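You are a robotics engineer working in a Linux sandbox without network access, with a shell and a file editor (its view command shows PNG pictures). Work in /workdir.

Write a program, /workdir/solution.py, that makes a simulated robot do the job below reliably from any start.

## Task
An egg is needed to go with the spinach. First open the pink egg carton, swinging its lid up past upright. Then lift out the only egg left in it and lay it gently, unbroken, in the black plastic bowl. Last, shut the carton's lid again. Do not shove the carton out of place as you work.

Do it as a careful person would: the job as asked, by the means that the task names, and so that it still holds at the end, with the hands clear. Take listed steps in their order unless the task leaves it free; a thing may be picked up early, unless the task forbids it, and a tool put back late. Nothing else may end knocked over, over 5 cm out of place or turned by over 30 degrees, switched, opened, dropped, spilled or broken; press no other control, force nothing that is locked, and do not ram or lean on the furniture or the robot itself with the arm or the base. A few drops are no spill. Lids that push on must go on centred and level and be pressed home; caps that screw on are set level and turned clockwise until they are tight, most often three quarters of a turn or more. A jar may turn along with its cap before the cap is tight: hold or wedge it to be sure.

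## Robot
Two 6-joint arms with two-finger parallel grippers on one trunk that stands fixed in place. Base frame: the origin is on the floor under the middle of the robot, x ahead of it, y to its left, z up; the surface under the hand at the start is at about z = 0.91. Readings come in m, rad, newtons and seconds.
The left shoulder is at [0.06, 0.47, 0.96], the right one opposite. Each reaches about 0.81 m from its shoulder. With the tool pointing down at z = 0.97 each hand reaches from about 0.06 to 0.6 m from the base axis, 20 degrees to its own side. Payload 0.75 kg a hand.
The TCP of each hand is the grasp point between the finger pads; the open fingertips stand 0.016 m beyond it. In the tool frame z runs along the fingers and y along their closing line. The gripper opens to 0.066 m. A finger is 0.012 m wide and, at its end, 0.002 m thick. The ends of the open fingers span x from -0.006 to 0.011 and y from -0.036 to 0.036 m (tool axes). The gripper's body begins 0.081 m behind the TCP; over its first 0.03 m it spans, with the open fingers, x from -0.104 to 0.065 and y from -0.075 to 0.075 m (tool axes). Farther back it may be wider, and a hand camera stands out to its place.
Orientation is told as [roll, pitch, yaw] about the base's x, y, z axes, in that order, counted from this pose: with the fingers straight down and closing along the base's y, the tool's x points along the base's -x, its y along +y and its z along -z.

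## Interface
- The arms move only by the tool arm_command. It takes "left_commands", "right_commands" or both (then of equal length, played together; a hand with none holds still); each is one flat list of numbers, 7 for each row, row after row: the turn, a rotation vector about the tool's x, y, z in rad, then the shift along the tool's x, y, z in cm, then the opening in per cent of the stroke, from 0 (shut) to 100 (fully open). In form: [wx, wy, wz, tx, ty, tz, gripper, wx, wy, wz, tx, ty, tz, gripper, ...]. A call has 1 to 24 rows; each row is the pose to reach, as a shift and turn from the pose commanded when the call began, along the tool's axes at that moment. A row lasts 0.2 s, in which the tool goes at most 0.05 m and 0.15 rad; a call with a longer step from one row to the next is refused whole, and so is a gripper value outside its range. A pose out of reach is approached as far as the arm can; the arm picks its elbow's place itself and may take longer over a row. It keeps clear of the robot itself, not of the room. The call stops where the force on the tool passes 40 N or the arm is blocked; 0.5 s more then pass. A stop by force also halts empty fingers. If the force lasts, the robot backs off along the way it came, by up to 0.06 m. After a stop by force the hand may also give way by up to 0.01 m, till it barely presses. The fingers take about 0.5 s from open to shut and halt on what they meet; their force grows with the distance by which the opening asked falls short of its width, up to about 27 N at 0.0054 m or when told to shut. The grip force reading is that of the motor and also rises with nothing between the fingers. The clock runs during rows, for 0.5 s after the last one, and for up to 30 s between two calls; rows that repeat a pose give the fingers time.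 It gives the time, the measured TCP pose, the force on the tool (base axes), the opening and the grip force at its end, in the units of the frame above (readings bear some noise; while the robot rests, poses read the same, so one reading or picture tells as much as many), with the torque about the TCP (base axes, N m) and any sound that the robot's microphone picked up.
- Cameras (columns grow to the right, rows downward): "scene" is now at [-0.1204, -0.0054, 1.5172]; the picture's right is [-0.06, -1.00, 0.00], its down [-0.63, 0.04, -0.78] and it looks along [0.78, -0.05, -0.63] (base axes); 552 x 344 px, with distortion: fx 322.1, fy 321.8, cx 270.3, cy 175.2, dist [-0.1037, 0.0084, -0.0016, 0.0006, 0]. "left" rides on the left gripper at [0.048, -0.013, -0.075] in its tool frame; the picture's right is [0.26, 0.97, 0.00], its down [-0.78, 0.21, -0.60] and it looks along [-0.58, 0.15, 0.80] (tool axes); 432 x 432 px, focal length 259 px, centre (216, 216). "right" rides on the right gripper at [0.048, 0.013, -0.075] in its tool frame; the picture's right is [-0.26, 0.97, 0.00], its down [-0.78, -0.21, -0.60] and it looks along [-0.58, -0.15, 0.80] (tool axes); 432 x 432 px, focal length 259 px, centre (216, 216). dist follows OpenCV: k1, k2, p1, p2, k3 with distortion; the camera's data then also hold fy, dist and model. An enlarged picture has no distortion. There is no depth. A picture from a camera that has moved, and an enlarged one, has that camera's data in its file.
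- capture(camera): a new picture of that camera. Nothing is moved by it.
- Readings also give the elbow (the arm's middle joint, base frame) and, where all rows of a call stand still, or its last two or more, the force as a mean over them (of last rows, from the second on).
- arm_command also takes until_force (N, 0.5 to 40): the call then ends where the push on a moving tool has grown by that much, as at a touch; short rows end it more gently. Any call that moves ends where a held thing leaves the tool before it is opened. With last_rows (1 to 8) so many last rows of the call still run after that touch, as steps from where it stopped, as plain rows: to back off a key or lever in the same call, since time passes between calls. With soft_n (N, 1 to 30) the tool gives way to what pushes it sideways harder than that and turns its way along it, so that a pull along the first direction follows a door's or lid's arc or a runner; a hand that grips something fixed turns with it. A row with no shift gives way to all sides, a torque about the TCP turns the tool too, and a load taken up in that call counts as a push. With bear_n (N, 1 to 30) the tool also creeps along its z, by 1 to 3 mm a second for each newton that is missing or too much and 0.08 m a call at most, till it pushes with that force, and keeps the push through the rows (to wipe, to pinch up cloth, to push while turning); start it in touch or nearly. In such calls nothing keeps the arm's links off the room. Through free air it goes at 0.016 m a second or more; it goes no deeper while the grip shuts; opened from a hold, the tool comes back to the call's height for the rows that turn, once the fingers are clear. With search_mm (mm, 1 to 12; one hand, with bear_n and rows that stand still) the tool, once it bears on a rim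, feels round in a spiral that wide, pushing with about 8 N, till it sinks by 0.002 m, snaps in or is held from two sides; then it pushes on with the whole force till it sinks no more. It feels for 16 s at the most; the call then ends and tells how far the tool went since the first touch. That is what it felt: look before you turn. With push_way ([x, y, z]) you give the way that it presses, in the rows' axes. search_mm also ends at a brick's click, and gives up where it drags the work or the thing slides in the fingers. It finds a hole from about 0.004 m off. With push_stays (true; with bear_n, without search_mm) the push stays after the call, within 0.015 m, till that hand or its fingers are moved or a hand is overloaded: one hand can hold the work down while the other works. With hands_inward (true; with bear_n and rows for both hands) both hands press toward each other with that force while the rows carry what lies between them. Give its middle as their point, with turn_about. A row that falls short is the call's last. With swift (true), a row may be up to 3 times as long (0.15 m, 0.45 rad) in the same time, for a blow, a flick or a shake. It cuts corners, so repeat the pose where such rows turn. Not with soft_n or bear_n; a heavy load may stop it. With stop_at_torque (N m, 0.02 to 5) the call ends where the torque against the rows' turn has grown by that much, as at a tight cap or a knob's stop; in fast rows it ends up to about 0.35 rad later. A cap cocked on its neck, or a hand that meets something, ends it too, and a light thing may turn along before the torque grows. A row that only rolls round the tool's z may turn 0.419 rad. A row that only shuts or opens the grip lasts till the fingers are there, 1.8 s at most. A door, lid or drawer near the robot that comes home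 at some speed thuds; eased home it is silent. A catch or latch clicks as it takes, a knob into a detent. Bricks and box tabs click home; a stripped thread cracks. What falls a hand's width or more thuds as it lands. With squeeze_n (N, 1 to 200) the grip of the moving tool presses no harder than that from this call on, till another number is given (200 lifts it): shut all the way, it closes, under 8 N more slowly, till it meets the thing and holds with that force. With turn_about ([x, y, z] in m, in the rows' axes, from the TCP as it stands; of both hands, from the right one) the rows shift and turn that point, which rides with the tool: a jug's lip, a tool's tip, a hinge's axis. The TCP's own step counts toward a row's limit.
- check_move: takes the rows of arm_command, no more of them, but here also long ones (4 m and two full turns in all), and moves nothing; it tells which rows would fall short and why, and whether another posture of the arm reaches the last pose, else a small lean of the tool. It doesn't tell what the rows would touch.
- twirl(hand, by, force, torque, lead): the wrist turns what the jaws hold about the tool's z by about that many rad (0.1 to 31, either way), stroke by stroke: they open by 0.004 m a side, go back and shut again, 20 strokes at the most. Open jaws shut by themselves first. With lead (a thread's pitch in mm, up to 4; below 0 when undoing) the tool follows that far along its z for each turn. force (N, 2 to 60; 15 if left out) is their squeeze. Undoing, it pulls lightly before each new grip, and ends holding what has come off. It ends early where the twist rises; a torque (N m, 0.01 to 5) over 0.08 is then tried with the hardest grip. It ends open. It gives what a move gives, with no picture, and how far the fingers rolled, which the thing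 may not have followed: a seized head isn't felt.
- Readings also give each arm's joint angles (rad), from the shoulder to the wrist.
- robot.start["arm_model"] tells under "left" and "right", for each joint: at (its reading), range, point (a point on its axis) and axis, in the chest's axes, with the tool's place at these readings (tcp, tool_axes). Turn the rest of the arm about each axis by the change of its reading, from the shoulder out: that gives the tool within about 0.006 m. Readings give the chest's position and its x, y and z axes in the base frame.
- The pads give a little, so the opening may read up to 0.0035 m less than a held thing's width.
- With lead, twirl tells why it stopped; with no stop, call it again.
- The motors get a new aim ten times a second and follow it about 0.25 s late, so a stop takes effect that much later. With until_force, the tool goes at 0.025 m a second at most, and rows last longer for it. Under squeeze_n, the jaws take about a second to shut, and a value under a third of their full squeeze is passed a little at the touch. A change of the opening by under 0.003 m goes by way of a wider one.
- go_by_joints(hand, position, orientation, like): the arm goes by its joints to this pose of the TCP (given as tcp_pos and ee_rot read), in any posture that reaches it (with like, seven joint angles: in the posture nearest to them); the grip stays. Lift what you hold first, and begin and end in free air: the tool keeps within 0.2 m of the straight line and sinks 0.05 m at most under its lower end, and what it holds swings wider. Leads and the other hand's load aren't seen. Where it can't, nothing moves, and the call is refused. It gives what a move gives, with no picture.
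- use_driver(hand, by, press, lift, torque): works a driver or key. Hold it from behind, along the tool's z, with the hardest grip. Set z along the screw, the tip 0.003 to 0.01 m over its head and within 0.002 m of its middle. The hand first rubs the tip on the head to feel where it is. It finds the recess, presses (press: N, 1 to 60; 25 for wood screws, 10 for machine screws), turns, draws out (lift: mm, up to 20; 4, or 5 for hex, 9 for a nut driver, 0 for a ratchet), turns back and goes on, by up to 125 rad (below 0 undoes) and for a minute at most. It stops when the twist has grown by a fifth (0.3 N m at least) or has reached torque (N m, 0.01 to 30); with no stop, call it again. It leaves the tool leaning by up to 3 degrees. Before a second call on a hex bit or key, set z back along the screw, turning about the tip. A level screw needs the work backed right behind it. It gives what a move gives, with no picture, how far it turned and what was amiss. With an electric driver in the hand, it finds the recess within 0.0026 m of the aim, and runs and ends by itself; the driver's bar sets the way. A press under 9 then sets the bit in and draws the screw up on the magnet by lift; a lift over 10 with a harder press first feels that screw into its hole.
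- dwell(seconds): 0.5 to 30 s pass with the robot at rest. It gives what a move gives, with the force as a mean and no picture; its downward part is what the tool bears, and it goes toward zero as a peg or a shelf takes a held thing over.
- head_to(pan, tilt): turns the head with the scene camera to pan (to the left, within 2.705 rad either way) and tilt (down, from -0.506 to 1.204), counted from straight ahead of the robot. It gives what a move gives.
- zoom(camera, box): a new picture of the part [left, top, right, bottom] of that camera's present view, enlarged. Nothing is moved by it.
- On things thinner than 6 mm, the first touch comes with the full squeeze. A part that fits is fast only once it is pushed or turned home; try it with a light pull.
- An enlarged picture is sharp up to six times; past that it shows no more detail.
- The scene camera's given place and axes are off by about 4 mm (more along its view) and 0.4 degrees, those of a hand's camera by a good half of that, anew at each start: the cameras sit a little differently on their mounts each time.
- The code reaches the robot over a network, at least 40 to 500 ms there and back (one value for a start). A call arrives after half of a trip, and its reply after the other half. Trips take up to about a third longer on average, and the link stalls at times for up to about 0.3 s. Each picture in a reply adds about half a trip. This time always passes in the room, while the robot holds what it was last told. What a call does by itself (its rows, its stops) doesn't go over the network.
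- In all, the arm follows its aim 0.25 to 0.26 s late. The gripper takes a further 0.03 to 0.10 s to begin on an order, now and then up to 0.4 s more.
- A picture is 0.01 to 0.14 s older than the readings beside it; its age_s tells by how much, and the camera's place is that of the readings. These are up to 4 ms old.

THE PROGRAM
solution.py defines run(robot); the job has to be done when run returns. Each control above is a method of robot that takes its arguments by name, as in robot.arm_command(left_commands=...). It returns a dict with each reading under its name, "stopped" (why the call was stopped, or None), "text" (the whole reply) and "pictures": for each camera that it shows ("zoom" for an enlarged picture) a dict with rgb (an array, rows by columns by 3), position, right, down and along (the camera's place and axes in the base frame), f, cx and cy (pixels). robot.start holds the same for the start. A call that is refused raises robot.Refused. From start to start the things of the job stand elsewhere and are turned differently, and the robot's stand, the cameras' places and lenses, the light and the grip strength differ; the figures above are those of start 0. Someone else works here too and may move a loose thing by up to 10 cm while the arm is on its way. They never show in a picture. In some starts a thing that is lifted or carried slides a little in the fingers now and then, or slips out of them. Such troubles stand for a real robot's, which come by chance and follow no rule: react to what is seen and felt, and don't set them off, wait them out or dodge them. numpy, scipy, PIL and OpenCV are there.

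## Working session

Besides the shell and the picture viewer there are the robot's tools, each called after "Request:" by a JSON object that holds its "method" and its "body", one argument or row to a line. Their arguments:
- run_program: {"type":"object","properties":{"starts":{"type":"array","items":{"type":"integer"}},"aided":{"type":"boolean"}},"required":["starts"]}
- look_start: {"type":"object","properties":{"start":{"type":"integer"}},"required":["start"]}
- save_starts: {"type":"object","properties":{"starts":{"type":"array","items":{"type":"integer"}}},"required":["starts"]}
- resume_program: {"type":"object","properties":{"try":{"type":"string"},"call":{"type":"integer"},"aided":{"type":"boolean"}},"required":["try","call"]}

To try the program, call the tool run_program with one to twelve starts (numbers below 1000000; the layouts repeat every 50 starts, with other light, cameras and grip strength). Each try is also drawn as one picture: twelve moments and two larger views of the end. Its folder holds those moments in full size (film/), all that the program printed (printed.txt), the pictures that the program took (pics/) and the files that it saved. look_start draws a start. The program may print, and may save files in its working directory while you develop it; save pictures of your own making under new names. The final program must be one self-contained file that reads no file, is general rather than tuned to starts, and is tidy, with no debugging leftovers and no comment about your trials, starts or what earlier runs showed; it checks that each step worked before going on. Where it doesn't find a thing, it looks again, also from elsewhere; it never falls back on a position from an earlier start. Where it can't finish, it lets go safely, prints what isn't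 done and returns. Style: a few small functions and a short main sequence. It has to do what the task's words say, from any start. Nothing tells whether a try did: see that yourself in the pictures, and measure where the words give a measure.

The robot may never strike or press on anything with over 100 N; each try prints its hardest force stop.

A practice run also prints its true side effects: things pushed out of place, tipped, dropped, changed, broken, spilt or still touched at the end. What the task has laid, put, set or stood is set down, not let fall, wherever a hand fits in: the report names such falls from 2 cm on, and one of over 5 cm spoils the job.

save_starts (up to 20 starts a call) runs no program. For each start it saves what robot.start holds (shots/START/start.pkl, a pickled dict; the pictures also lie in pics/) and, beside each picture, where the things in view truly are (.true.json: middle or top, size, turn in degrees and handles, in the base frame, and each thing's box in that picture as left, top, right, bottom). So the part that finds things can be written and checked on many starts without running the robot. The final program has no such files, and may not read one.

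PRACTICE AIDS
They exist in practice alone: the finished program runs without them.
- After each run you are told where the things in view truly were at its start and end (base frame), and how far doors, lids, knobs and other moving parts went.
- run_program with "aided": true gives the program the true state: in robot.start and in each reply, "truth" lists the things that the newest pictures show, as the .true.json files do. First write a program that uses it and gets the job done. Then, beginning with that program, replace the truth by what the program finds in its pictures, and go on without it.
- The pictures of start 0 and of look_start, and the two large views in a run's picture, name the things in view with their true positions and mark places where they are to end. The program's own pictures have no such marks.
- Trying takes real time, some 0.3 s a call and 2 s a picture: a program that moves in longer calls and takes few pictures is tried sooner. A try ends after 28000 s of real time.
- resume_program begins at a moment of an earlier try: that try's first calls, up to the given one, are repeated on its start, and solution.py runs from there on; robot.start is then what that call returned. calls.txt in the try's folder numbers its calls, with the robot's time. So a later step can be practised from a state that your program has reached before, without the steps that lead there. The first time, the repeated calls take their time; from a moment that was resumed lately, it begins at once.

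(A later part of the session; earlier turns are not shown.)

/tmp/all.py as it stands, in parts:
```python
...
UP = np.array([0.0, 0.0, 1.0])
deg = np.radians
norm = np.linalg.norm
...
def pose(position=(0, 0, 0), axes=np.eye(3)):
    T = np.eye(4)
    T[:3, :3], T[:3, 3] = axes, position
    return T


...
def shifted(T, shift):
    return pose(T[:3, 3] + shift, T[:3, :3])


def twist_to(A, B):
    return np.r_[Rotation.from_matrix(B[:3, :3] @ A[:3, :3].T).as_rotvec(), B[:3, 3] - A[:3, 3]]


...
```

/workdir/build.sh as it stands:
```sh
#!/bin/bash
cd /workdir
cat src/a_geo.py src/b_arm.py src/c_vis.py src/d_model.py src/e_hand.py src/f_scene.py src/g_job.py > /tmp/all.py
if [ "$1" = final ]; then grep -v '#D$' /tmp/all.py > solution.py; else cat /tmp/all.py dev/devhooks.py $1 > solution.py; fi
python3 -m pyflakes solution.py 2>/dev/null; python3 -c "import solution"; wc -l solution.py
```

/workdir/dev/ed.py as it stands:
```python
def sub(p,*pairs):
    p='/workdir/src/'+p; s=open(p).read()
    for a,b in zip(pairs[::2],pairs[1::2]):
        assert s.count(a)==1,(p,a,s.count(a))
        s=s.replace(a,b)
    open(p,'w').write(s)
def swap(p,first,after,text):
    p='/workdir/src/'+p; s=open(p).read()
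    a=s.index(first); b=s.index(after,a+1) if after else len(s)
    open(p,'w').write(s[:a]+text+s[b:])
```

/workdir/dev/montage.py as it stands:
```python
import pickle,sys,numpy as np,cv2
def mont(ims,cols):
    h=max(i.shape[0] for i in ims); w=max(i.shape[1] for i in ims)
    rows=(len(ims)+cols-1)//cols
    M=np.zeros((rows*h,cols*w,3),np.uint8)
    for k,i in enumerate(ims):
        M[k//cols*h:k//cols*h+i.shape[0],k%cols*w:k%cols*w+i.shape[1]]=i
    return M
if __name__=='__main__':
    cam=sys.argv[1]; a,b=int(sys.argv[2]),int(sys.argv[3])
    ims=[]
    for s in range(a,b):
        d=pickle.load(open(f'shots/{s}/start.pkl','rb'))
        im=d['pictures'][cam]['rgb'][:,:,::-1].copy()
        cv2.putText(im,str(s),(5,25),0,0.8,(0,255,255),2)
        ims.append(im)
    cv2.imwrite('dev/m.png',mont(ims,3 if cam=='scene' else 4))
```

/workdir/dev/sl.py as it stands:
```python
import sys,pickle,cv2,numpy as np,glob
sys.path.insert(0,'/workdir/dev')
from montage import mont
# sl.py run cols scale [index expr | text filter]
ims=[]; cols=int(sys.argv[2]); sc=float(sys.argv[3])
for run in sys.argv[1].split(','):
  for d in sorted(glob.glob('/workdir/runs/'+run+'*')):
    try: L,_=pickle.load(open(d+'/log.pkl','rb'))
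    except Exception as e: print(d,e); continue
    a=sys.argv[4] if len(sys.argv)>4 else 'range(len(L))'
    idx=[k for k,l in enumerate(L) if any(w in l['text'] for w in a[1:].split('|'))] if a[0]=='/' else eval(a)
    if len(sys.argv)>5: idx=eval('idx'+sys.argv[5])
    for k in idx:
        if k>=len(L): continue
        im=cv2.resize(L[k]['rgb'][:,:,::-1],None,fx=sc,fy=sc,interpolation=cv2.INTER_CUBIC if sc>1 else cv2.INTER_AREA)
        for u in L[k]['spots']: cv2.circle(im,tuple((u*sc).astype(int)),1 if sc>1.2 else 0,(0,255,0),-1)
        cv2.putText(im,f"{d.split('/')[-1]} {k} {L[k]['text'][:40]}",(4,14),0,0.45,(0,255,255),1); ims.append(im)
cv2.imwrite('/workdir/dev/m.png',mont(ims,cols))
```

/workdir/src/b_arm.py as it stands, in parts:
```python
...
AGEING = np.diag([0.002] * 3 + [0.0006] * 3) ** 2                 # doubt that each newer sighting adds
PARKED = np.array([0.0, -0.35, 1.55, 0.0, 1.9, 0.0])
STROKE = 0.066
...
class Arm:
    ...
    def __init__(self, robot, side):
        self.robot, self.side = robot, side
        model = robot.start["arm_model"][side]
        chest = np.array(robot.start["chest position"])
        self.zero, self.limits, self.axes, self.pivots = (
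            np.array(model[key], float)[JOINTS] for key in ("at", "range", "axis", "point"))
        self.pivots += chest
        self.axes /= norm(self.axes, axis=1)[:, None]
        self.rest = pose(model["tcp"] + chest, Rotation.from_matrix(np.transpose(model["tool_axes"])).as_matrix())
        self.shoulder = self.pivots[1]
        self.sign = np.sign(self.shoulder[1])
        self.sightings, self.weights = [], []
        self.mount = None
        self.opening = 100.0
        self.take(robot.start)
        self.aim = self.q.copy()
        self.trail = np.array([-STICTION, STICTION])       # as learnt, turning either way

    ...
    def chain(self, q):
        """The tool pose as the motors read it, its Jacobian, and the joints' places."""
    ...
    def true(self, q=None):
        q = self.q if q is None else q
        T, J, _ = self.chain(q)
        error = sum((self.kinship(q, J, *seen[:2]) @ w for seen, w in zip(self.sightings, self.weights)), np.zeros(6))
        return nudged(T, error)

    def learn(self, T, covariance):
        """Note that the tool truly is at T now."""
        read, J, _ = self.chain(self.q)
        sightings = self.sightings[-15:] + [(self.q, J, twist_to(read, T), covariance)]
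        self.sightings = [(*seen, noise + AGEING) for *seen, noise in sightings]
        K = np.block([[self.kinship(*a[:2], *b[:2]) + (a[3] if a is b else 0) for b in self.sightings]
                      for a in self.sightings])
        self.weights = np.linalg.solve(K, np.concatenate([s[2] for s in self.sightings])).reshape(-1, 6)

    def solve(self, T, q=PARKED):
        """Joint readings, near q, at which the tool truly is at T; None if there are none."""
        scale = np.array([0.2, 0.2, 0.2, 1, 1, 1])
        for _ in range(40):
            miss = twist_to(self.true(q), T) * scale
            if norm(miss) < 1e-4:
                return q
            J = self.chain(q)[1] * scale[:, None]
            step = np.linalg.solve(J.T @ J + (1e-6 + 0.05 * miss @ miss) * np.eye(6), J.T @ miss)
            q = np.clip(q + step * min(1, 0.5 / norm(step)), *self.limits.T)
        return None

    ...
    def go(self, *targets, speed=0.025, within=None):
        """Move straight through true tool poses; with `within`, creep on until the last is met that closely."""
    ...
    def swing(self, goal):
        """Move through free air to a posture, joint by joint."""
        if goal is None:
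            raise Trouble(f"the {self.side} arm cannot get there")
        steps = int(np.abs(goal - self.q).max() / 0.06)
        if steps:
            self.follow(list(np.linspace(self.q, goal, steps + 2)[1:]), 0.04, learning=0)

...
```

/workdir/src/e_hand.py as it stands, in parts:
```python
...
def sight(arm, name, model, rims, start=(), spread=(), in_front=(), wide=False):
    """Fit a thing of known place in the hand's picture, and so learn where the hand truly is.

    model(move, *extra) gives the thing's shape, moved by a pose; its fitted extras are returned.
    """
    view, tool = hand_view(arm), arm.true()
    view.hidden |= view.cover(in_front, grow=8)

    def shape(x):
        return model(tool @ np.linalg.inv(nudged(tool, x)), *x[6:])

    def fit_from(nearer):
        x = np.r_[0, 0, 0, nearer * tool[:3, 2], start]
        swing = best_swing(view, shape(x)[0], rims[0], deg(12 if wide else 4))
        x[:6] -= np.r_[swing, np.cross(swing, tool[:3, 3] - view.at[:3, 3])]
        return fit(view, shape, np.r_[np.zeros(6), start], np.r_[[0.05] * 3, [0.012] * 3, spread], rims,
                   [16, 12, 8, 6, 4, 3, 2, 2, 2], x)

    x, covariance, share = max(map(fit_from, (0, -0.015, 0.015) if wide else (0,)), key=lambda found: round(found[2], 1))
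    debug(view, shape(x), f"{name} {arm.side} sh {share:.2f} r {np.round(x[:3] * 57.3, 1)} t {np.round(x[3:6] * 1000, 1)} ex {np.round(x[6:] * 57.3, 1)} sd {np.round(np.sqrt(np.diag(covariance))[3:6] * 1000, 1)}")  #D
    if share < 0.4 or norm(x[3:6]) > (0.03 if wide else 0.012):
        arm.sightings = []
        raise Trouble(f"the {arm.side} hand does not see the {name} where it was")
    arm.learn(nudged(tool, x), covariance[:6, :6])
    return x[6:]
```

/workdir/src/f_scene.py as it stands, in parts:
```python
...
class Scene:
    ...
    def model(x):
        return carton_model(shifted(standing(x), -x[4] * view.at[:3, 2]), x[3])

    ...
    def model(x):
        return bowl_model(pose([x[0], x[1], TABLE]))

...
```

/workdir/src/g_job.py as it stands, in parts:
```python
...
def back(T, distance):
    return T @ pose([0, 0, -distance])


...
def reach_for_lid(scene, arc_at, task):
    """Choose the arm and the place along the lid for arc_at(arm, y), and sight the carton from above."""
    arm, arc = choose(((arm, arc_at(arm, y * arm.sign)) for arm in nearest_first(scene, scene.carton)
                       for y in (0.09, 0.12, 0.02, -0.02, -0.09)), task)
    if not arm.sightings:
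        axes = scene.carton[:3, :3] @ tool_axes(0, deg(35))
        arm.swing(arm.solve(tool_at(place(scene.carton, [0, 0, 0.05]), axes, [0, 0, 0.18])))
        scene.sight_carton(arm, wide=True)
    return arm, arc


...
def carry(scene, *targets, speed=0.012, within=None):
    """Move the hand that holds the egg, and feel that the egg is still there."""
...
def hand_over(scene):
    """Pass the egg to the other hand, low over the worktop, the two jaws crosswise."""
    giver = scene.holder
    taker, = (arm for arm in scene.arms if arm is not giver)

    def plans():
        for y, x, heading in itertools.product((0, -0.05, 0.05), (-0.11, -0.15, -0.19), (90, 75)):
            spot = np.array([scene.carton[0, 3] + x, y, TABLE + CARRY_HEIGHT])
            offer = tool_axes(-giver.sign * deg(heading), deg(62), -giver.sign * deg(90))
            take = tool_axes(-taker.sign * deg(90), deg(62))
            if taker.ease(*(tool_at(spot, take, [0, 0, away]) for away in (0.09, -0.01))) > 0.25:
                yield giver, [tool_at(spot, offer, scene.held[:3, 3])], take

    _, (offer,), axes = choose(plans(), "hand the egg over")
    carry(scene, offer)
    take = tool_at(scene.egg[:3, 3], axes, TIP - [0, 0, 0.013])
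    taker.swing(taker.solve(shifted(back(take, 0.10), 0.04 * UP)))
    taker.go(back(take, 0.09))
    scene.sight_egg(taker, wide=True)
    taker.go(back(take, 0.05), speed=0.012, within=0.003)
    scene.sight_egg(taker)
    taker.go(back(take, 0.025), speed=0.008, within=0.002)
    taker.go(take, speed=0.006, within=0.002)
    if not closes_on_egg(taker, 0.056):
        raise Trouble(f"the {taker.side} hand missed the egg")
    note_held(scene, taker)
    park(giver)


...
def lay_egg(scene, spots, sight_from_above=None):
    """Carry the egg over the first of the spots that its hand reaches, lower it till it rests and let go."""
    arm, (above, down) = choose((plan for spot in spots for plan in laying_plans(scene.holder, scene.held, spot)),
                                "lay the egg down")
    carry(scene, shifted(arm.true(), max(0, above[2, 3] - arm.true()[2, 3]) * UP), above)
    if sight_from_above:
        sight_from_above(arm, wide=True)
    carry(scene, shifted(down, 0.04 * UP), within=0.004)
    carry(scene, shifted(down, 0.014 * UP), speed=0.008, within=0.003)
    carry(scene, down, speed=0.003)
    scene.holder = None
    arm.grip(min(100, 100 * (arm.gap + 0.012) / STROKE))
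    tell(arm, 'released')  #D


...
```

View /workdir/dev/m.png

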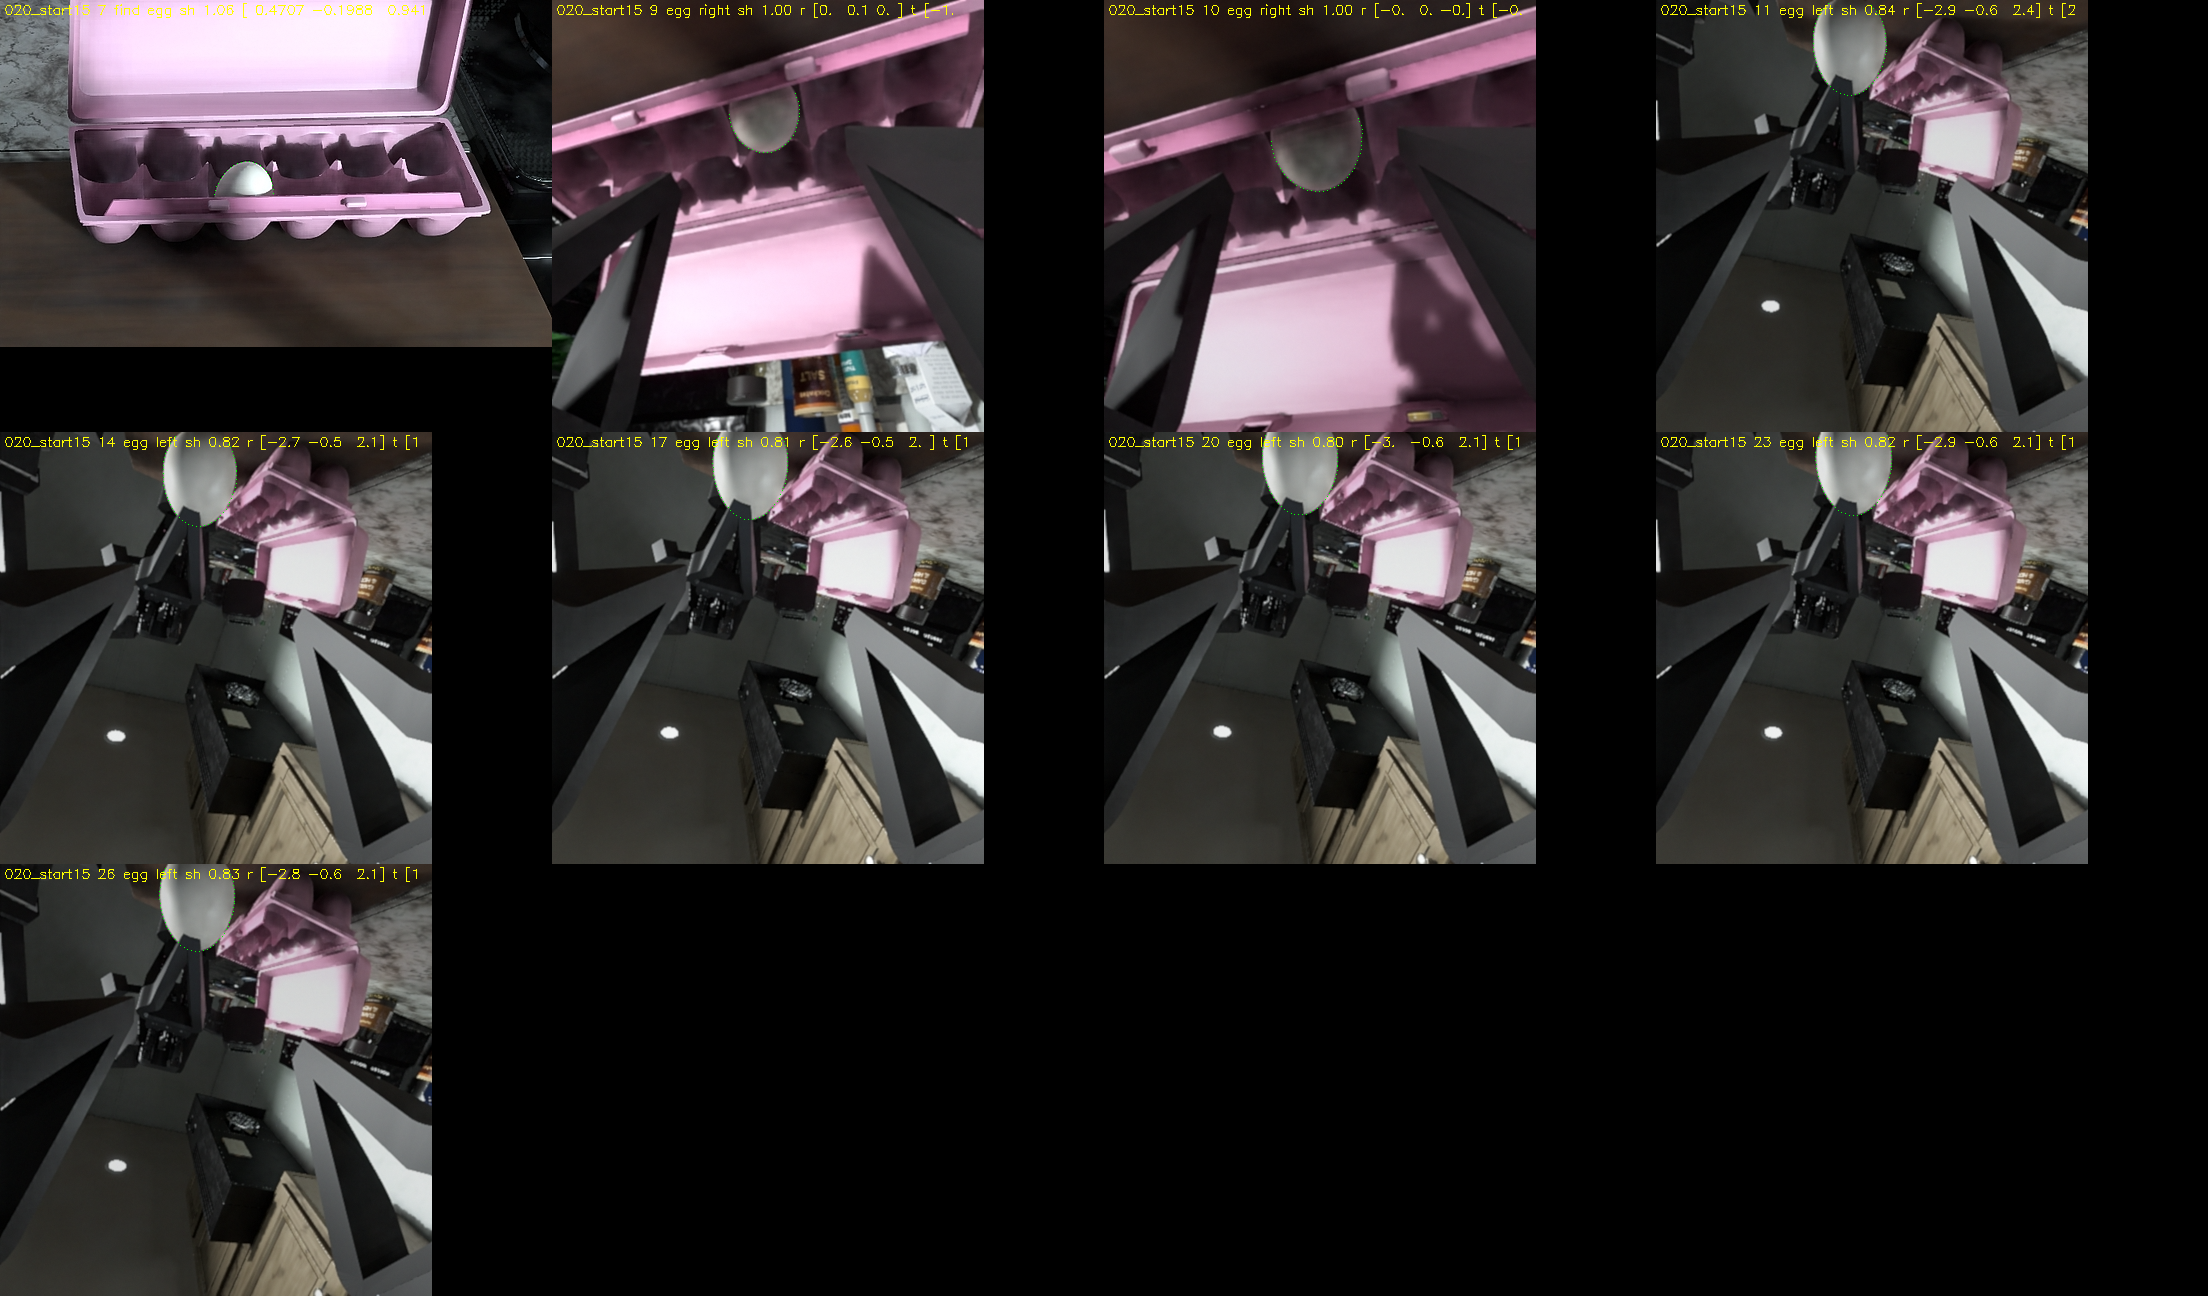

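```bash
cd /workdir && for d in runs/018* runs/019* runs/020*; do echo -n "$d "; grep -m1 ' left sh' $d/log.txt | cut -c1-100; done; echo; for d in runs/018* runs/019* runs/020*; do echo -n "$d "; grep -m1 ' right sh' $d/log.txt | cut -c1-100; done; echo;  for d in runs/018* runs/019* runs/020*; do echo -n "$d "; grep 'bowl [lr]' $d/log.txt | cut -c1-120; done; python3 dev/sl.py 020 5 0.9 '/bowl l|bowl r' '[:2]'
```

```text
runs/018_start13   [11] egg left sh 0.89 r [-1.7  0.   0.8] t [ 4.4  3.4 21.3] ex [ 2.6 -3.7] sd [4.8 3.6 4. ]
runs/018_start4   [11] egg left sh 0.79 r [-0.1  0.2 -0.4] t [-2.8 -2.5  2.2] ex [-1.6  1.4] sd [4.2 3.  3.8]
runs/018_start8   [11] egg left sh 0.80 r [-0.4  0.4 -0.9] t [-11.7   0.8   3.5] ex [1.2 0.4] sd [4.2 3.  3.9]
runs/019_start11   [11] egg left sh 0.89 r [ 0.9  0.5 -0.9] t [-10.2  -8.7  -9.6] ex [-3.5 -0.8] sd [3.7 2.5 3.5]
runs/019_start14   [11] egg left sh 0.87 r [ 0.3 -0.3  1.1] t [12.9  3.9  3. ] ex [-2.9 -2.3] sd [4.3 3.  4.1]
runs/019_start3   [11] egg left sh 0.78 r [-0.6 -0.4  1.3] t [13.7  2.8  7.9] ex [ 0.7 -1.9] sd [4.4 3.2 4.1]
runs/019_start6   [11] egg left sh 0.81 r [-0.1  0.6 -0.3] t [-9.   2.   5.8] ex [-2.9 -4.5] sd [4.2 3.  3.9]
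runs/019_start7   [11] egg left sh 0.74 r [0.1 0.1 0.3] t [2.1 4.3 0.9] ex [ 0.1 -1.8] sd [4.3 2.8 4. ]
runs/019_start9   [11] egg left sh 0.79 r [-1.  -0.   0.3] t [ 3.3  7.  14.9] ex [ 0.7 -0.9] sd [4.6 3.2 4.1]
runs/020_start0   [11] egg left sh 0.83 r [ 0.4  0.9 -2. ] t [-25.3  -1.   -4.5] ex [-0.4 -0.1] sd [4.  3.1 4. ]
runs/020_start15   [11] egg left sh 0.84 r [-2.9 -0.6  2.4] t [20.8  2.3 36.9] ex [ 1.3 -6.8] sd [4.8 3.8 4. ]
runs/020_start16   [11] egg left sh 0.82 r [-0.6  0.3  0.3] t [-1.3 -3.   7.6] ex [-1.4 -3.9] sd [4.1 3.1 3.7]
runs/020_start17   [11] egg left sh 0.89 r [0.  0.2 0.1] t [-1.1 -1.7  1.6] ex [-1.7 -2.3] sd [4.2 2.8 3.8]
runs/020_start18   [8] carton left sh 0.97 r [-1.6  0.8 -1.3] t [-9.2 -2.9  1.4] ex [105.7] sd [0.7 1.6 0.8]
runs/020_start19   [11] egg left sh 0.82 r [-0.4  0.3 -0.7] t [-9.4 -2.6  5.2] ex [-0.6 -0.1] sd [4.1 2.9 3.8]

runs/018_start13   [1] carton right sh 0.95 r [-0.5 -2.6  4.2] t [-8.6  4.   1.3] ex [6.1] sd [1.2 1.2 1.3]
runs/018_start4   [1] carton right sh 0.96 r [-5.3 -3.3  2. ] t [ 6.3 -2.3  2. ] ex [5.7] sd [1.8 1.2 1.8]
runs/018_start8   [1] carton right sh 0.94 r [-0.5 -0.4  2.3] t [-7.6 -0.1  0.7] ex [6.4] sd [1.3 1.3 1.4]
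runs/019_start11   [1] carton right sh 0.95 r [ 0.3 -2.4 -1.9] t [-2.   1.8  3.9] ex [6.2] sd [1.6 1.4 1.7]
runs/019_start14   [1] carton right sh 0.90 r [-1.  -1.4 -0.9] t [14.8  5.2 -1.3] ex [5.6] sd [1.7 1.1 1.6]
runs/019_start3   [1] carton right sh 0.91 r [2.1 3.  1.9] t [-1.9 -2.4 -6.7] ex [6.2] sd [1.2 1.3 1.4]
runs/019_start6   [1] carton right sh 0.92 r [ 0.3 -1.2 -3.5] t [-12.5   0.5   2. ] ex [6.3] sd [1.5 1.4 1.7]
runs/019_start7   [1] carton right sh 0.85 r [ 2.3  1.2 -1.4] t [ 0.2  3.1 -5.1] ex [5.7] sd [1.5 1.3 1.7]
runs/019_start9   [1] carton right sh 0.90 r [-0.8 -2.1  0.2] t [-2.8 10.   2. ] ex [6.1] sd [1.3 1.4 1.5]
runs/020_start0   [1] carton right sh 0.91 r [3.8 1.8 1.8] t [-26.8   7.9  -0.4] ex [6.5] sd [1.4 1.6 1.7]
runs/020_start15   [1] carton right sh 0.91 r [ 1.6 -1.4 -1.1] t [-6.8 -0.2  0.8] ex [6.2] sd [1.4 1.4 1.7]
runs/020_start16   [1] carton right sh 0.91 r [ 4.4 -1.1 -5.6] t [-4.7 -0.1  2.1] ex [6.4] sd [1.4 1.3 1.6]
runs/020_start17   [1] carton right sh 0.94 r [1.5 0.  1.5] t [-5.8 -1.6  0.7] ex [6.2] sd [1.4 1.3 1.5]
runs/020_start18   [1] carton right sh 0.96 r [-4.1 -1.5  3.2] t [-3.7  0.9  0.1] ex [6.3] sd [1.5 1.2 1.6]
runs/020_start19   [1] carton right sh 0.88 r [ 0.7  0.2 -4.4] t [-6.3 -7.4 -1.1] ex [6.3] sd [1.5 1.3 1.7]

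runs/018_start13   [13] bowl left sh 0.72 r [-3.5  0.7 -1.4] t [ -9.8   2.9 -16.1] ex [] sd [0.9 0.6 0.3]
runs/018_start4   [13] bowl left sh 0.35 r [-2.2 -0.3  0.5] t [ 1.  10.3 -5.1] ex [] sd [2.4 1.4 0.3]
  [16] bowl left sh 0.70 r [ 5.8 -1.4 -1.2] t [-2.6 -2.9 -1.6] ex [] sd [1.9 1.7 0.4]
runs/018_start8   [13] bowl left sh 0.66 r [ 0.7 -0.9 -0.6] t [ 3.1  2.2 -5.7] ex [] sd [2.3 1.7 0.2]
runs/019_start11   [13] bowl left sh 1.00 r [ 1.  -0.6  0.3] t [7.8 7.2 1.2] ex [] sd [3.8 3.4 1.2]
runs/019_start14   [13] bowl left sh 1.00 r [-0.1  2.1  0.4] t [ 1.1  7.3 -5.2] ex [] sd [2.2 1.4 0.3]
runs/019_start3   [13] bowl left sh 1.00 r [-0.8  0.9 -0.3] t [-2.9  1.3 -4.4] ex [] sd [1.7 1.6 0.3]
runs/019_start6   [13] bowl left sh 1.00 r [-0.7  0.6  0. ] t [-3.8 -3.2 -4.3] ex [] sd [2.2 2.6 0.3]
runs/019_start7   [13] bowl left sh 0.99 r [-0.6  0.1  0.7] t [-3.1  0.6 -3.6] ex [] sd [2.2 1.4 0.3]
runs/019_start9   [13] bowl left sh 0.97 r [-0.4  1.9 -0.6] t [-2.2  5.3 -9.4] ex [] sd [1.6 1.1 0.3]
runs/020_start0   [13] bowl left sh 0.99 r [-0.6 -2.9 -1.1] t [ 4.7 -9.   3.7] ex [] sd [2.3 2.5 0.3]
runs/020_start15 runs/020_start16   [13] bowl left sh 0.31 r [-0.4  5.6 -0. ] t [-32.1 -10.5 -22. ] ex [] sd [8.2 7.9 7.1]
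  [16] bowl left sh 0.97 r [-0.1  1.   1. ] t [-2.   0.6  2.1] ex [] sd [2.1 1.7 0.3]
runs/020_start17   [13] bowl left sh 0.66 r [-0.9  0.5 -0.2] t [ -2.1  -5.1 -13.6] ex [] sd [2.8 4.5 0.9]
runs/020_start18   [11] bowl left sh 1.00 r [-0.4  0.   0.6] t [-0.7  1.   2.3] ex [] sd [3.1 2.3 0.4]
runs/020_start19   [13] bowl left sh 0.97 r [0.1 0.2 0.2] t [-1.6  4.7 -3.1] ex [] sd [1.8 1.5 0.3]
```

View /workdir/dev/m.png

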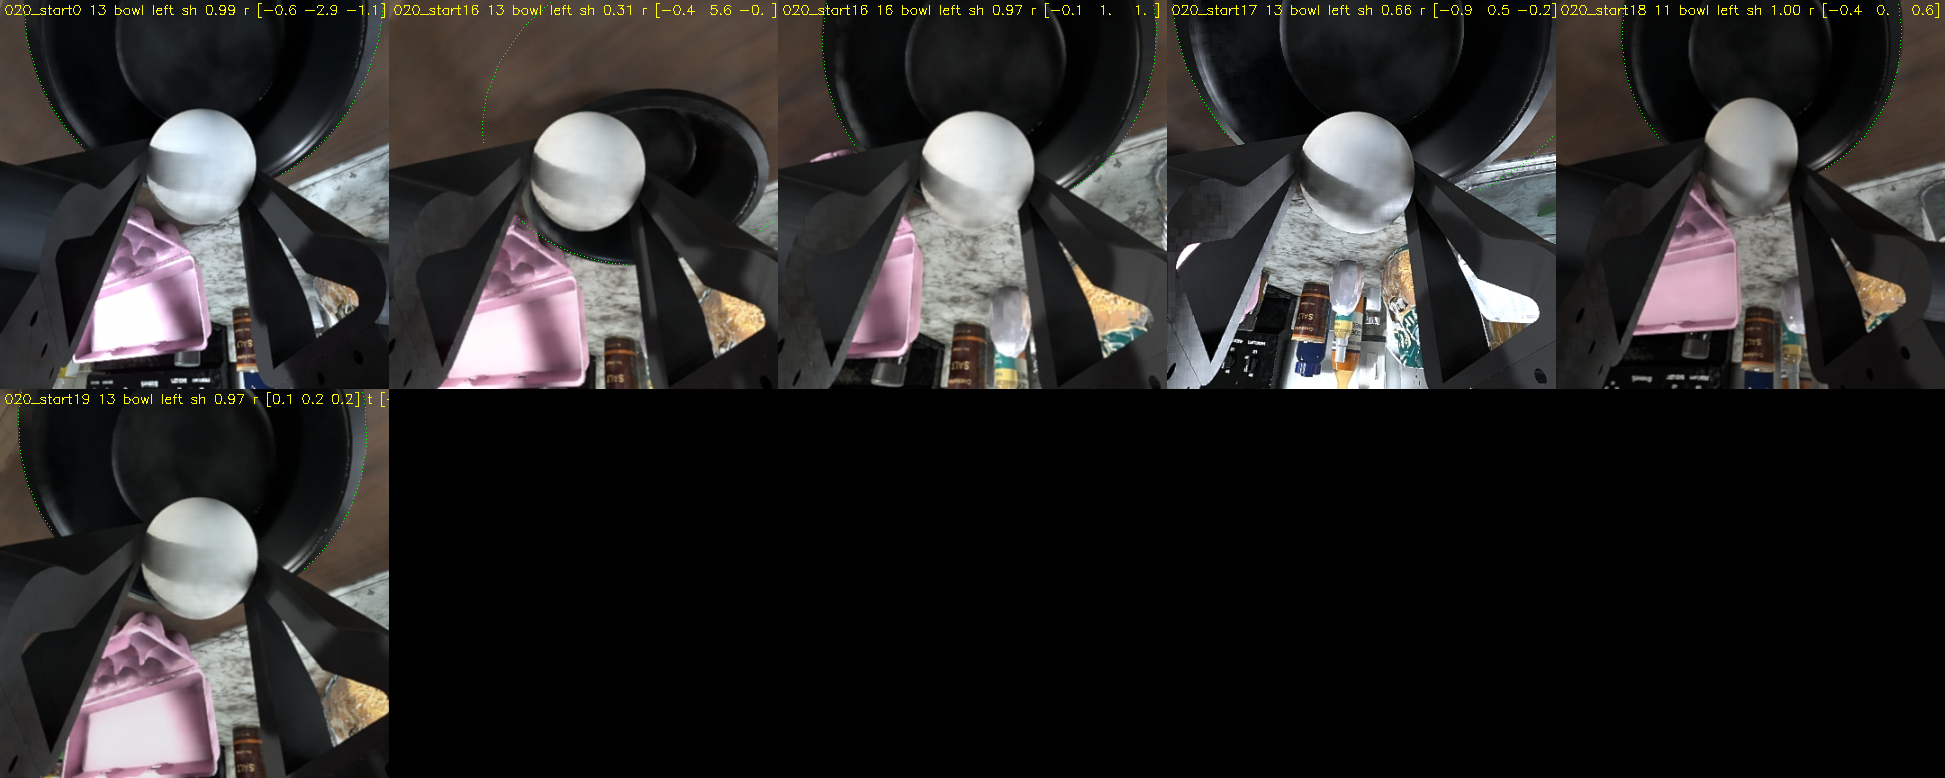

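```bash
cd /workdir && python3 - <<'EOF'
import sys; sys.path.insert(0,'dev')
from ed import *
sub('b_arm.py','''        self.sightings, self.weights = [], []
''','''        self.sightings, self.weights = [], []
        self.astray = False                                # whether its last sighting failed
''','''        """Note that the tool truly is at T now."""
        read, J, _ = self.chain(self.q)
        sightings = self.sightings[-15:] + [(self.q, J, twist_to(read, T), covariance)]
        self.sightings = [(*seen, noise + AGEING) for *seen, noise in sightings]
''','''        """Note that the tool truly is at T now; a big surprise casts doubt on the older sightings."""
        read, J, _ = self.chain(self.q)
        surprise = twist_to(self.true(), T)
        doubt = AGEING + np.outer(surprise, surprise) * (norm(surprise * AS_LENGTH) > 0.012)
        self.sightings = [(*seen, noise + doubt) for *seen, noise in self.sightings[-15:]]
        self.sightings.append((self.q, J, twist_to(read, T), covariance + AGEING))
''','''        scale = np.array([0.2, 0.2, 0.2, 1, 1, 1])
        for _ in range(40):
            miss = twist_to(self.true(q), T) * scale
''','''        for _ in range(40):
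            miss = twist_to(self.true(q), T) * AS_LENGTH
''','self.chain(q)[1] * scale[:, None]','self.chain(q)[1] * AS_LENGTH[:, None]',
'''PARKED = np''','''AS_LENGTH = np.array([0.2, 0.2, 0.2, 1, 1, 1])                    # weighs a twist's turn against its shift
PARKED = np''')
sub('e_hand.py','''    model(move, *extra) gives the thing's shape, moved by a pose; its fitted extras are returned.
    """
''','''    model(move, *extra) gives the thing's shape, moved by a pose; its fitted extras are returned.
    A thing far from its place may have been moved: that is believed only at a second try,
    when the head camera has found it anew.
    """
    leeway = 0.012 if not wide else 0.06 if arm.astray else 0.03
''','deg(12 if wide else 4))','min(deg(18), 7 * leeway))',
'''    if share < 0.4 or norm(x[3:6]) > (0.03 if wide else 0.012):
        arm.sightings = []
''','''    arm.astray = share < 0.4 or norm(x[3:6]) > leeway
    if arm.astray:
''')
sub('g_job.py','    if not arm.sightings:','    if arm.astray or not arm.sightings:',
'''    taker.swing(taker.solve(shifted(back(take, 0.10), 0.04 * UP)))
    taker.go(back(take, 0.09))
''','''    taker.swing(taker.solve(shifted(back(take, 0.10), 0.04 * UP)))
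    taker.go(take @ pose([0.012, 0, -0.10]))
''',
'''    carry(scene, shifted(arm.true(), max(0, above[2, 3] - arm.true()[2, 3]) * UP), above)
    if sight_from_above:
        sight_from_above(arm, wide=True)
    carry(scene, shifted(down, 0.04 * UP), within=0.004)
''','''    short_of = shifted(above, 0.01 * UP + 0.045 * above[:3, 0] * [1, 1, 0])
    carry(scene, shifted(arm.true(), max(0, short_of[2, 3] - arm.true()[2, 3]) * UP), short_of)
    if sight_from_above:
        sight_from_above(arm, wide=True)
    carry(scene, above, shifted(down, 0.04 * UP), within=0.004)
''')
EOF
cat dev/res.py; ./build.sh dev/res.py; tail -12 runs/020_start15/calls.txt | cut -c1-120
```

```text
def main(robot):
    import glob, os
    for path in sorted(glob.glob('/workdir/runs/*/*_*[0-9].pkl'), reverse=True):
        d, arms, holder, t = _pk.load(open(path, 'rb'))
        if abs(t - robot.start['t']) < 1.0 and all(np.abs(a['q'] - np.array(robot.start[a['side'] + '_joint angles'])[JOINTS]).max() < .02 for a in arms): break
    else: raise SystemExit(f'no state {robot.start["t"]} {len(glob.glob("/workdir/runs/*/*.pkl"))}')
    scene = restore(robot, path); print('restored', path)
    names = [s[1].__name__ for s in STEPS]
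    for _, act, done in STEPS[names.index(os.path.basename(path)[:-5]):][:NSTEPS]:
        if not achieve(scene, act, done, 3): return print('Not done', act.__name__)
    print('Done')
NSTEPS = 3
1124 solution.py
132 370.0 s capture
133 370.6 s zoom
134 372.0 s zoom
135 378.0 s arm_command
136 382.0 s arm_command
137 384.6 s arm_command
138 386.6 s arm_command
139 389.0 s arm_command
140 390.7 s arm_command
141 392.9 s arm_command
142 395.6 s arm_command
143 400.0 s arm_command
```

```bash
cd /workdir && ./build.sh
```

```text
1112 solution.py
```

Request:
{"method": "run_program", "body": {
  "starts": [15,17,1,2,10],
  "aided": true
}}

```text
start 15: the program ran to its end; ended at 313 s after 130 calls; force stops 0; side effects: none; picture: runs/021_start15/film.png
truly, at the start (base frame, m): egg carton lid middle [0.503, -0.22, 0.979], turned to 6.8 degrees (shut 0.0, open 165.0); black plastic bowl middle [0.397, 0.172, 0.939], turned 94.0 degrees; egg carton middle [0.5, -0.22, 0.93], turned -90.0 degrees
truly, at the end (base frame, m): egg carton lid middle [0.494, -0.216, 0.973], turned to -0.0 degrees (shut 0.0, open 165.0); egg middle [0.398, 0.179, 0.934], turned -131.0 degrees; black plastic bowl middle [0.397, 0.172, 0.939], turned 94.0 degrees; spinach leaf middle [0.622, -0.567, 0.979], turned 10.0 degrees; spinach leaf middle [0.629, -0.58, 0.98], turned -169.0 degrees; spinach leaf middle [0.639, -0.54, 0.971], turned -47.0 degrees; spinach leaf middle [0.643, -0.529, 0.977], turned -42.0 degrees; egg carton middle [0.494, -0.216, 0.93], turned -89.0 degrees; spinach leaf middle [0.63, -0.612, 0.974], turned -140.0 degrees; spinach leaf middle [0.667, -0.508, 0.973], turned 107.0 degrees; spinach leaf middle [0.668, -0.515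, 0.975], turned 104.0 degrees; spinach leaf middle [0.642, -0.624, 0.967], turned -154.0 degrees; spinach leaf middle [0.654, -0.64, 0.972], turned -126.0 degrees; spinach leaf middle [0.679, -0.564, 0.971], turned -22.0 degrees; spinach leaf middle [0.662, -0.636, 0.973], turned -133.0 degrees; spinach leaf middle [0.686, -0.597, 0.982], turned 121.0 degrees
truly, parts that move: egg carton lid turns from 0 (shut) to 165 (open) degrees: 6.8 at the start, -0 to 109.8 on the way, -0 at the end; seasoning jar flip lid turns from 0 (shut) to 150 (open) degrees: -0 at the start, -0 to -0 on the way, -0 at the end
Trouble: the left hand does not see the egg where it was
Done: the egg lies in the bowl and the carton is shut.

start 17: the program ran to its end; ended at 235 s after 114 calls; force stops 0; side effects: none; picture: runs/021_start17/film.png
truly, at the start (base frame, m): egg carton lid middle [0.603, -0.17, 0.979], turned to 6.8 degrees (shut 0.0, open 165.0); black plastic bowl middle [0.532, 0.157, 0.939], turned -105.0 degrees; egg carton middle [0.6, -0.17, 0.93], turned -90.0 degrees
truly, at the end (base frame, m): egg carton lid middle [0.594, -0.17, 0.973], turned to -0.0 degrees (shut 0.0, open 165.0); egg middle [0.534, 0.16, 0.934], turned -105.0 degrees; black plastic bowl middle [0.532, 0.157, 0.939], turned -105.0 degrees
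truly, parts that move: egg carton lid turns from 0 (shut) to 165 (open) degrees: 6.8 at the start, -0 to 106.9 on the way, -0 at the end; seasoning jar flip lid turns from 0 (shut) to 150 (open) degrees: -0 at the start, -0 to -0 on the way, -0 at the end
Done: the egg lies in the bowl and the carton is shut.

start 1: the program ran to its end; ended at 232 s after 113 calls; force stops 0; side effects: none; picture: runs/021_start1/film.png
truly, at the start (base frame, m): egg carton lid middle [0.503, -0.17, 0.979], turned to 6.8 degrees (shut 0.0, open 165.0); black plastic bowl middle [0.358, 0.136, 0.939], turned 107.0 degrees; egg carton middle [0.5, -0.17, 0.93], turned -90.0 degrees; spinach leaf middle [0.646, 0.322, 0.918], turned -69.0 degrees
truly, at the end (base frame, m): egg carton lid middle [0.496, -0.167, 0.973], turned to -0.0 degrees (shut 0.0, open 165.0); egg middle [0.357, 0.142, 0.934], turned -135.0 degrees; black plastic bowl middle [0.358, 0.136, 0.939], turned 107.0 degrees; spinach leaf middle [0.622, -0.517, 0.979], turned 10.0 degrees; spinach leaf middle [0.629, -0.53, 0.98], turned -169.0 degrees; spinach leaf middle [0.63, -0.562, 0.974], turned -140.0 degrees; spinach leaf middle [0.639, -0.49, 0.971], turned -47.0 degrees; spinach leaf middle [0.643, -0.479, 0.977], turned -42.0 degrees; spinach leaf middle [0.642, -0.574, 0.967], turned -154.0 degrees; spinach leaf middle [0.667, -0.458, 0.973], turned 107.0 degrees; spinach leaf middle [0.668, -0.465, 0.975], turned 104.0 degrees; spinach leaf middle [0.654, -0.59, 0.972], turned -126.0 degrees; spinach leaf middle [0.662, -0.586, 0.973], turned -133.0 degrees; spinach leaf middle [0.679, -0.514, 0.971], turned -22.0 degrees; spinach leaf middle [0.686, -0.547, 0.982], turned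 121.0 degrees; spinach leaf middle [0.685, -0.55, 0.987], turned 29.0 degrees
truly, parts that move: egg carton lid turns from 0 (shut) to 165 (open) degrees: 6.8 at the start, -0 to 105.9 on the way, -0 at the end; seasoning jar flip lid turns from 0 (shut) to 150 (open) degrees: -0 at the start, -0 to -0 on the way, -0 at the end
Done: the egg lies in the bowl and the carton is shut.

start 2: the program ran to its end; ended at 210 s after 99 calls; force stops 0; side effects: none; picture: runs/021_start2/film.png
truly, at the start (base frame, m): egg carton lid middle [0.453, -0.02, 0.979], turned to 6.8 degrees (shut 0.0, open 165.0); black plastic bowl middle [0.379, 0.365, 0.939], turned -129.0 degrees; spinach leaf middle [0.58, -0.412, 0.974], turned -140.0 degrees; spinach leaf middle [0.579, -0.38, 0.98], turned -169.0 degrees; egg carton middle [0.45, -0.02, 0.93], turned -90.0 degrees; spinach leaf middle [0.572, -0.367, 0.979], turned 10.0 degrees; spinach leaf middle [0.592, -0.424, 0.967], turned -154.0 degrees; spinach leaf middle [0.604, -0.44, 0.972], turned -126.0 degrees; spinach leaf middle [0.612, -0.436, 0.973], turned -133.0 degrees; spinach leaf middle [0.589, -0.34, 0.971], turned -47.0 degrees; spinach leaf middle [0.593, -0.329, 0.977], turned -42.0 degrees; spinach leaf middle [0.635, -0.4, 0.987], turned 29.0 degrees; spinach leaf middle [0.636, -0.397, 0.982], turned 121.0 degrees; spinach leaf middle [0.636, -0.382, 0.98], turned -57.0 degrees; spinach leaf middle [0.644, -0.455, 0.967], turned 107.0 degrees; spinach leaf middle [0.635, -0.408, 0.96], turned 76.0 degrees
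truly, at the end (base frame, m): egg carton lid middle [0.45, -0.024, 0.973], turned to -0.0 degrees (shut 0.0, open 165.0); egg middle [0.413, 0.352, 0.934], turned -121.0 degrees; black plastic bowl middle [0.383, 0.362, 0.939], turned -129.0 degrees; spinach leaf middle [0.58, -0.412, 0.974], turned -140.0 degrees; spinach leaf middle [0.579, -0.38, 0.98], turned -169.0 degrees; spinach leaf middle [0.572, -0.367, 0.979], turned 10.0 degrees; spinach leaf middle [0.604, -0.44, 0.972], turned -126.0 degrees; spinach leaf middle [0.612, -0.436, 0.973], turned -133.0 degrees; spinach leaf middle [0.589, -0.34, 0.971], turned -47.0 degrees; spinach leaf middle [0.593, -0.329, 0.977], turned -42.0 degrees; spinach leaf middle [0.635, -0.4, 0.987], turned 29.0 degrees; spinach leaf middle [0.596, 0.472, 0.918], turned -69.0 degrees; spinach leaf middle [0.636, -0.397, 0.982], turned 121.0 degrees; spinach leaf middle [0.636, -0.382, 0.98], turned -57.0 degrees; spinach leaf middle [0.644, -0.455, 0.967], turned 107.0 degrees; spinach leaf middle [0.629, -0.364, 0.971], turned -22.0 degrees
truly, parts that move: egg carton lid turns from 0 (shut) to 165 (open) degrees: 6.8 at the start, -0 to 107.5 on the way, -0 at the end; seasoning jar flip lid turns from 0 (shut) to 150 (open) degrees: -0 at the start, -0 to -0 on the way, -0 at the end
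Done: the egg lies in the bowl and the carton is shut.

start 10: the program ran to its end; ended at 195 s after 92 calls; force stops 0; side effects: none; picture: runs/021_start10/film.png
truly, at the start (base frame, m): egg carton lid middle [0.453, -0.02, 0.979], turned to 6.8 degrees (shut 0.0, open 165.0); black plastic bowl middle [0.388, 0.377, 0.939], turned 62.0 degrees; spinach leaf middle [0.58, -0.412, 0.974], turned -140.0 degrees; spinach leaf middle [0.579, -0.38, 0.98], turned -169.0 degrees; spinach leaf middle [0.572, -0.367, 0.979], turned 10.0 degrees; egg carton middle [0.45, -0.02, 0.93], turned -90.0 degrees; spinach leaf middle [0.592, -0.424, 0.967], turned -154.0 degrees; spinach leaf middle [0.604, -0.44, 0.972], turned -126.0 degrees; spinach leaf middle [0.612, -0.436, 0.973], turned -133.0 degrees; spinach leaf middle [0.589, -0.34, 0.971], turned -47.0 degrees; spinach leaf middle [0.593, -0.329, 0.977], turned -42.0 degrees; spinach leaf middle [0.635, -0.4, 0.987], turned 29.0 degrees; spinach leaf middle [0.636, -0.397, 0.982], turned 121.0 degrees; spinach leaf middle [0.636, -0.382, 0.98], turned -57.0 degrees; spinach leaf middle [0.644, -0.455, 0.967], turned 107.0 degrees; spinach leaf middle [0.635, -0.408, 0.96], turned 76.0 degrees
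truly, at the end (base frame, m): egg carton lid middle [0.449, -0.019, 0.973], turned to -0.0 degrees (shut 0.0, open 165.0); egg middle [0.381, 0.367, 0.94], turned -133.0 degrees; black plastic bowl middle [0.388, 0.377, 0.939], turned 62.0 degrees; spinach leaf middle [0.58, -0.412, 0.974], turned -140.0 degrees; spinach leaf middle [0.579, -0.38, 0.98], turned -169.0 degrees; spinach leaf middle [0.572, -0.367, 0.979], turned 10.0 degrees; spinach leaf middle [0.604, -0.44, 0.972], turned -126.0 degrees; spinach leaf middle [0.612, -0.436, 0.973], turned -133.0 degrees; spinach leaf middle [0.589, -0.34, 0.971], turned -47.0 degrees; spinach leaf middle [0.593, -0.329, 0.977], turned -42.0 degrees; spinach leaf middle [0.596, 0.472, 0.918], turned -69.0 degrees; spinach leaf middle [0.635, -0.4, 0.987], turned 29.0 degrees; spinach leaf middle [0.636, -0.397, 0.982], turned 121.0 degrees; spinach leaf middle [0.636, -0.382, 0.98], turned -57.0 degrees; spinach leaf middle [0.644, -0.455, 0.967], turned 107.0 degrees; spinach leaf middle [0.629, -0.364, 0.971], turned -22.0 degrees
truly, parts that move: egg carton lid turns from 0 (shut) to 165 (open) degrees: 6.8 at the start, -0 to 106.4 on the way, -0 at the end; seasoning jar flip lid turns from 0 (shut) to 150 (open) degrees: -0 at the start, -0 to -0 on the way, -0 at the end
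Done: the egg lies in the bowl and the carton is shut.
```

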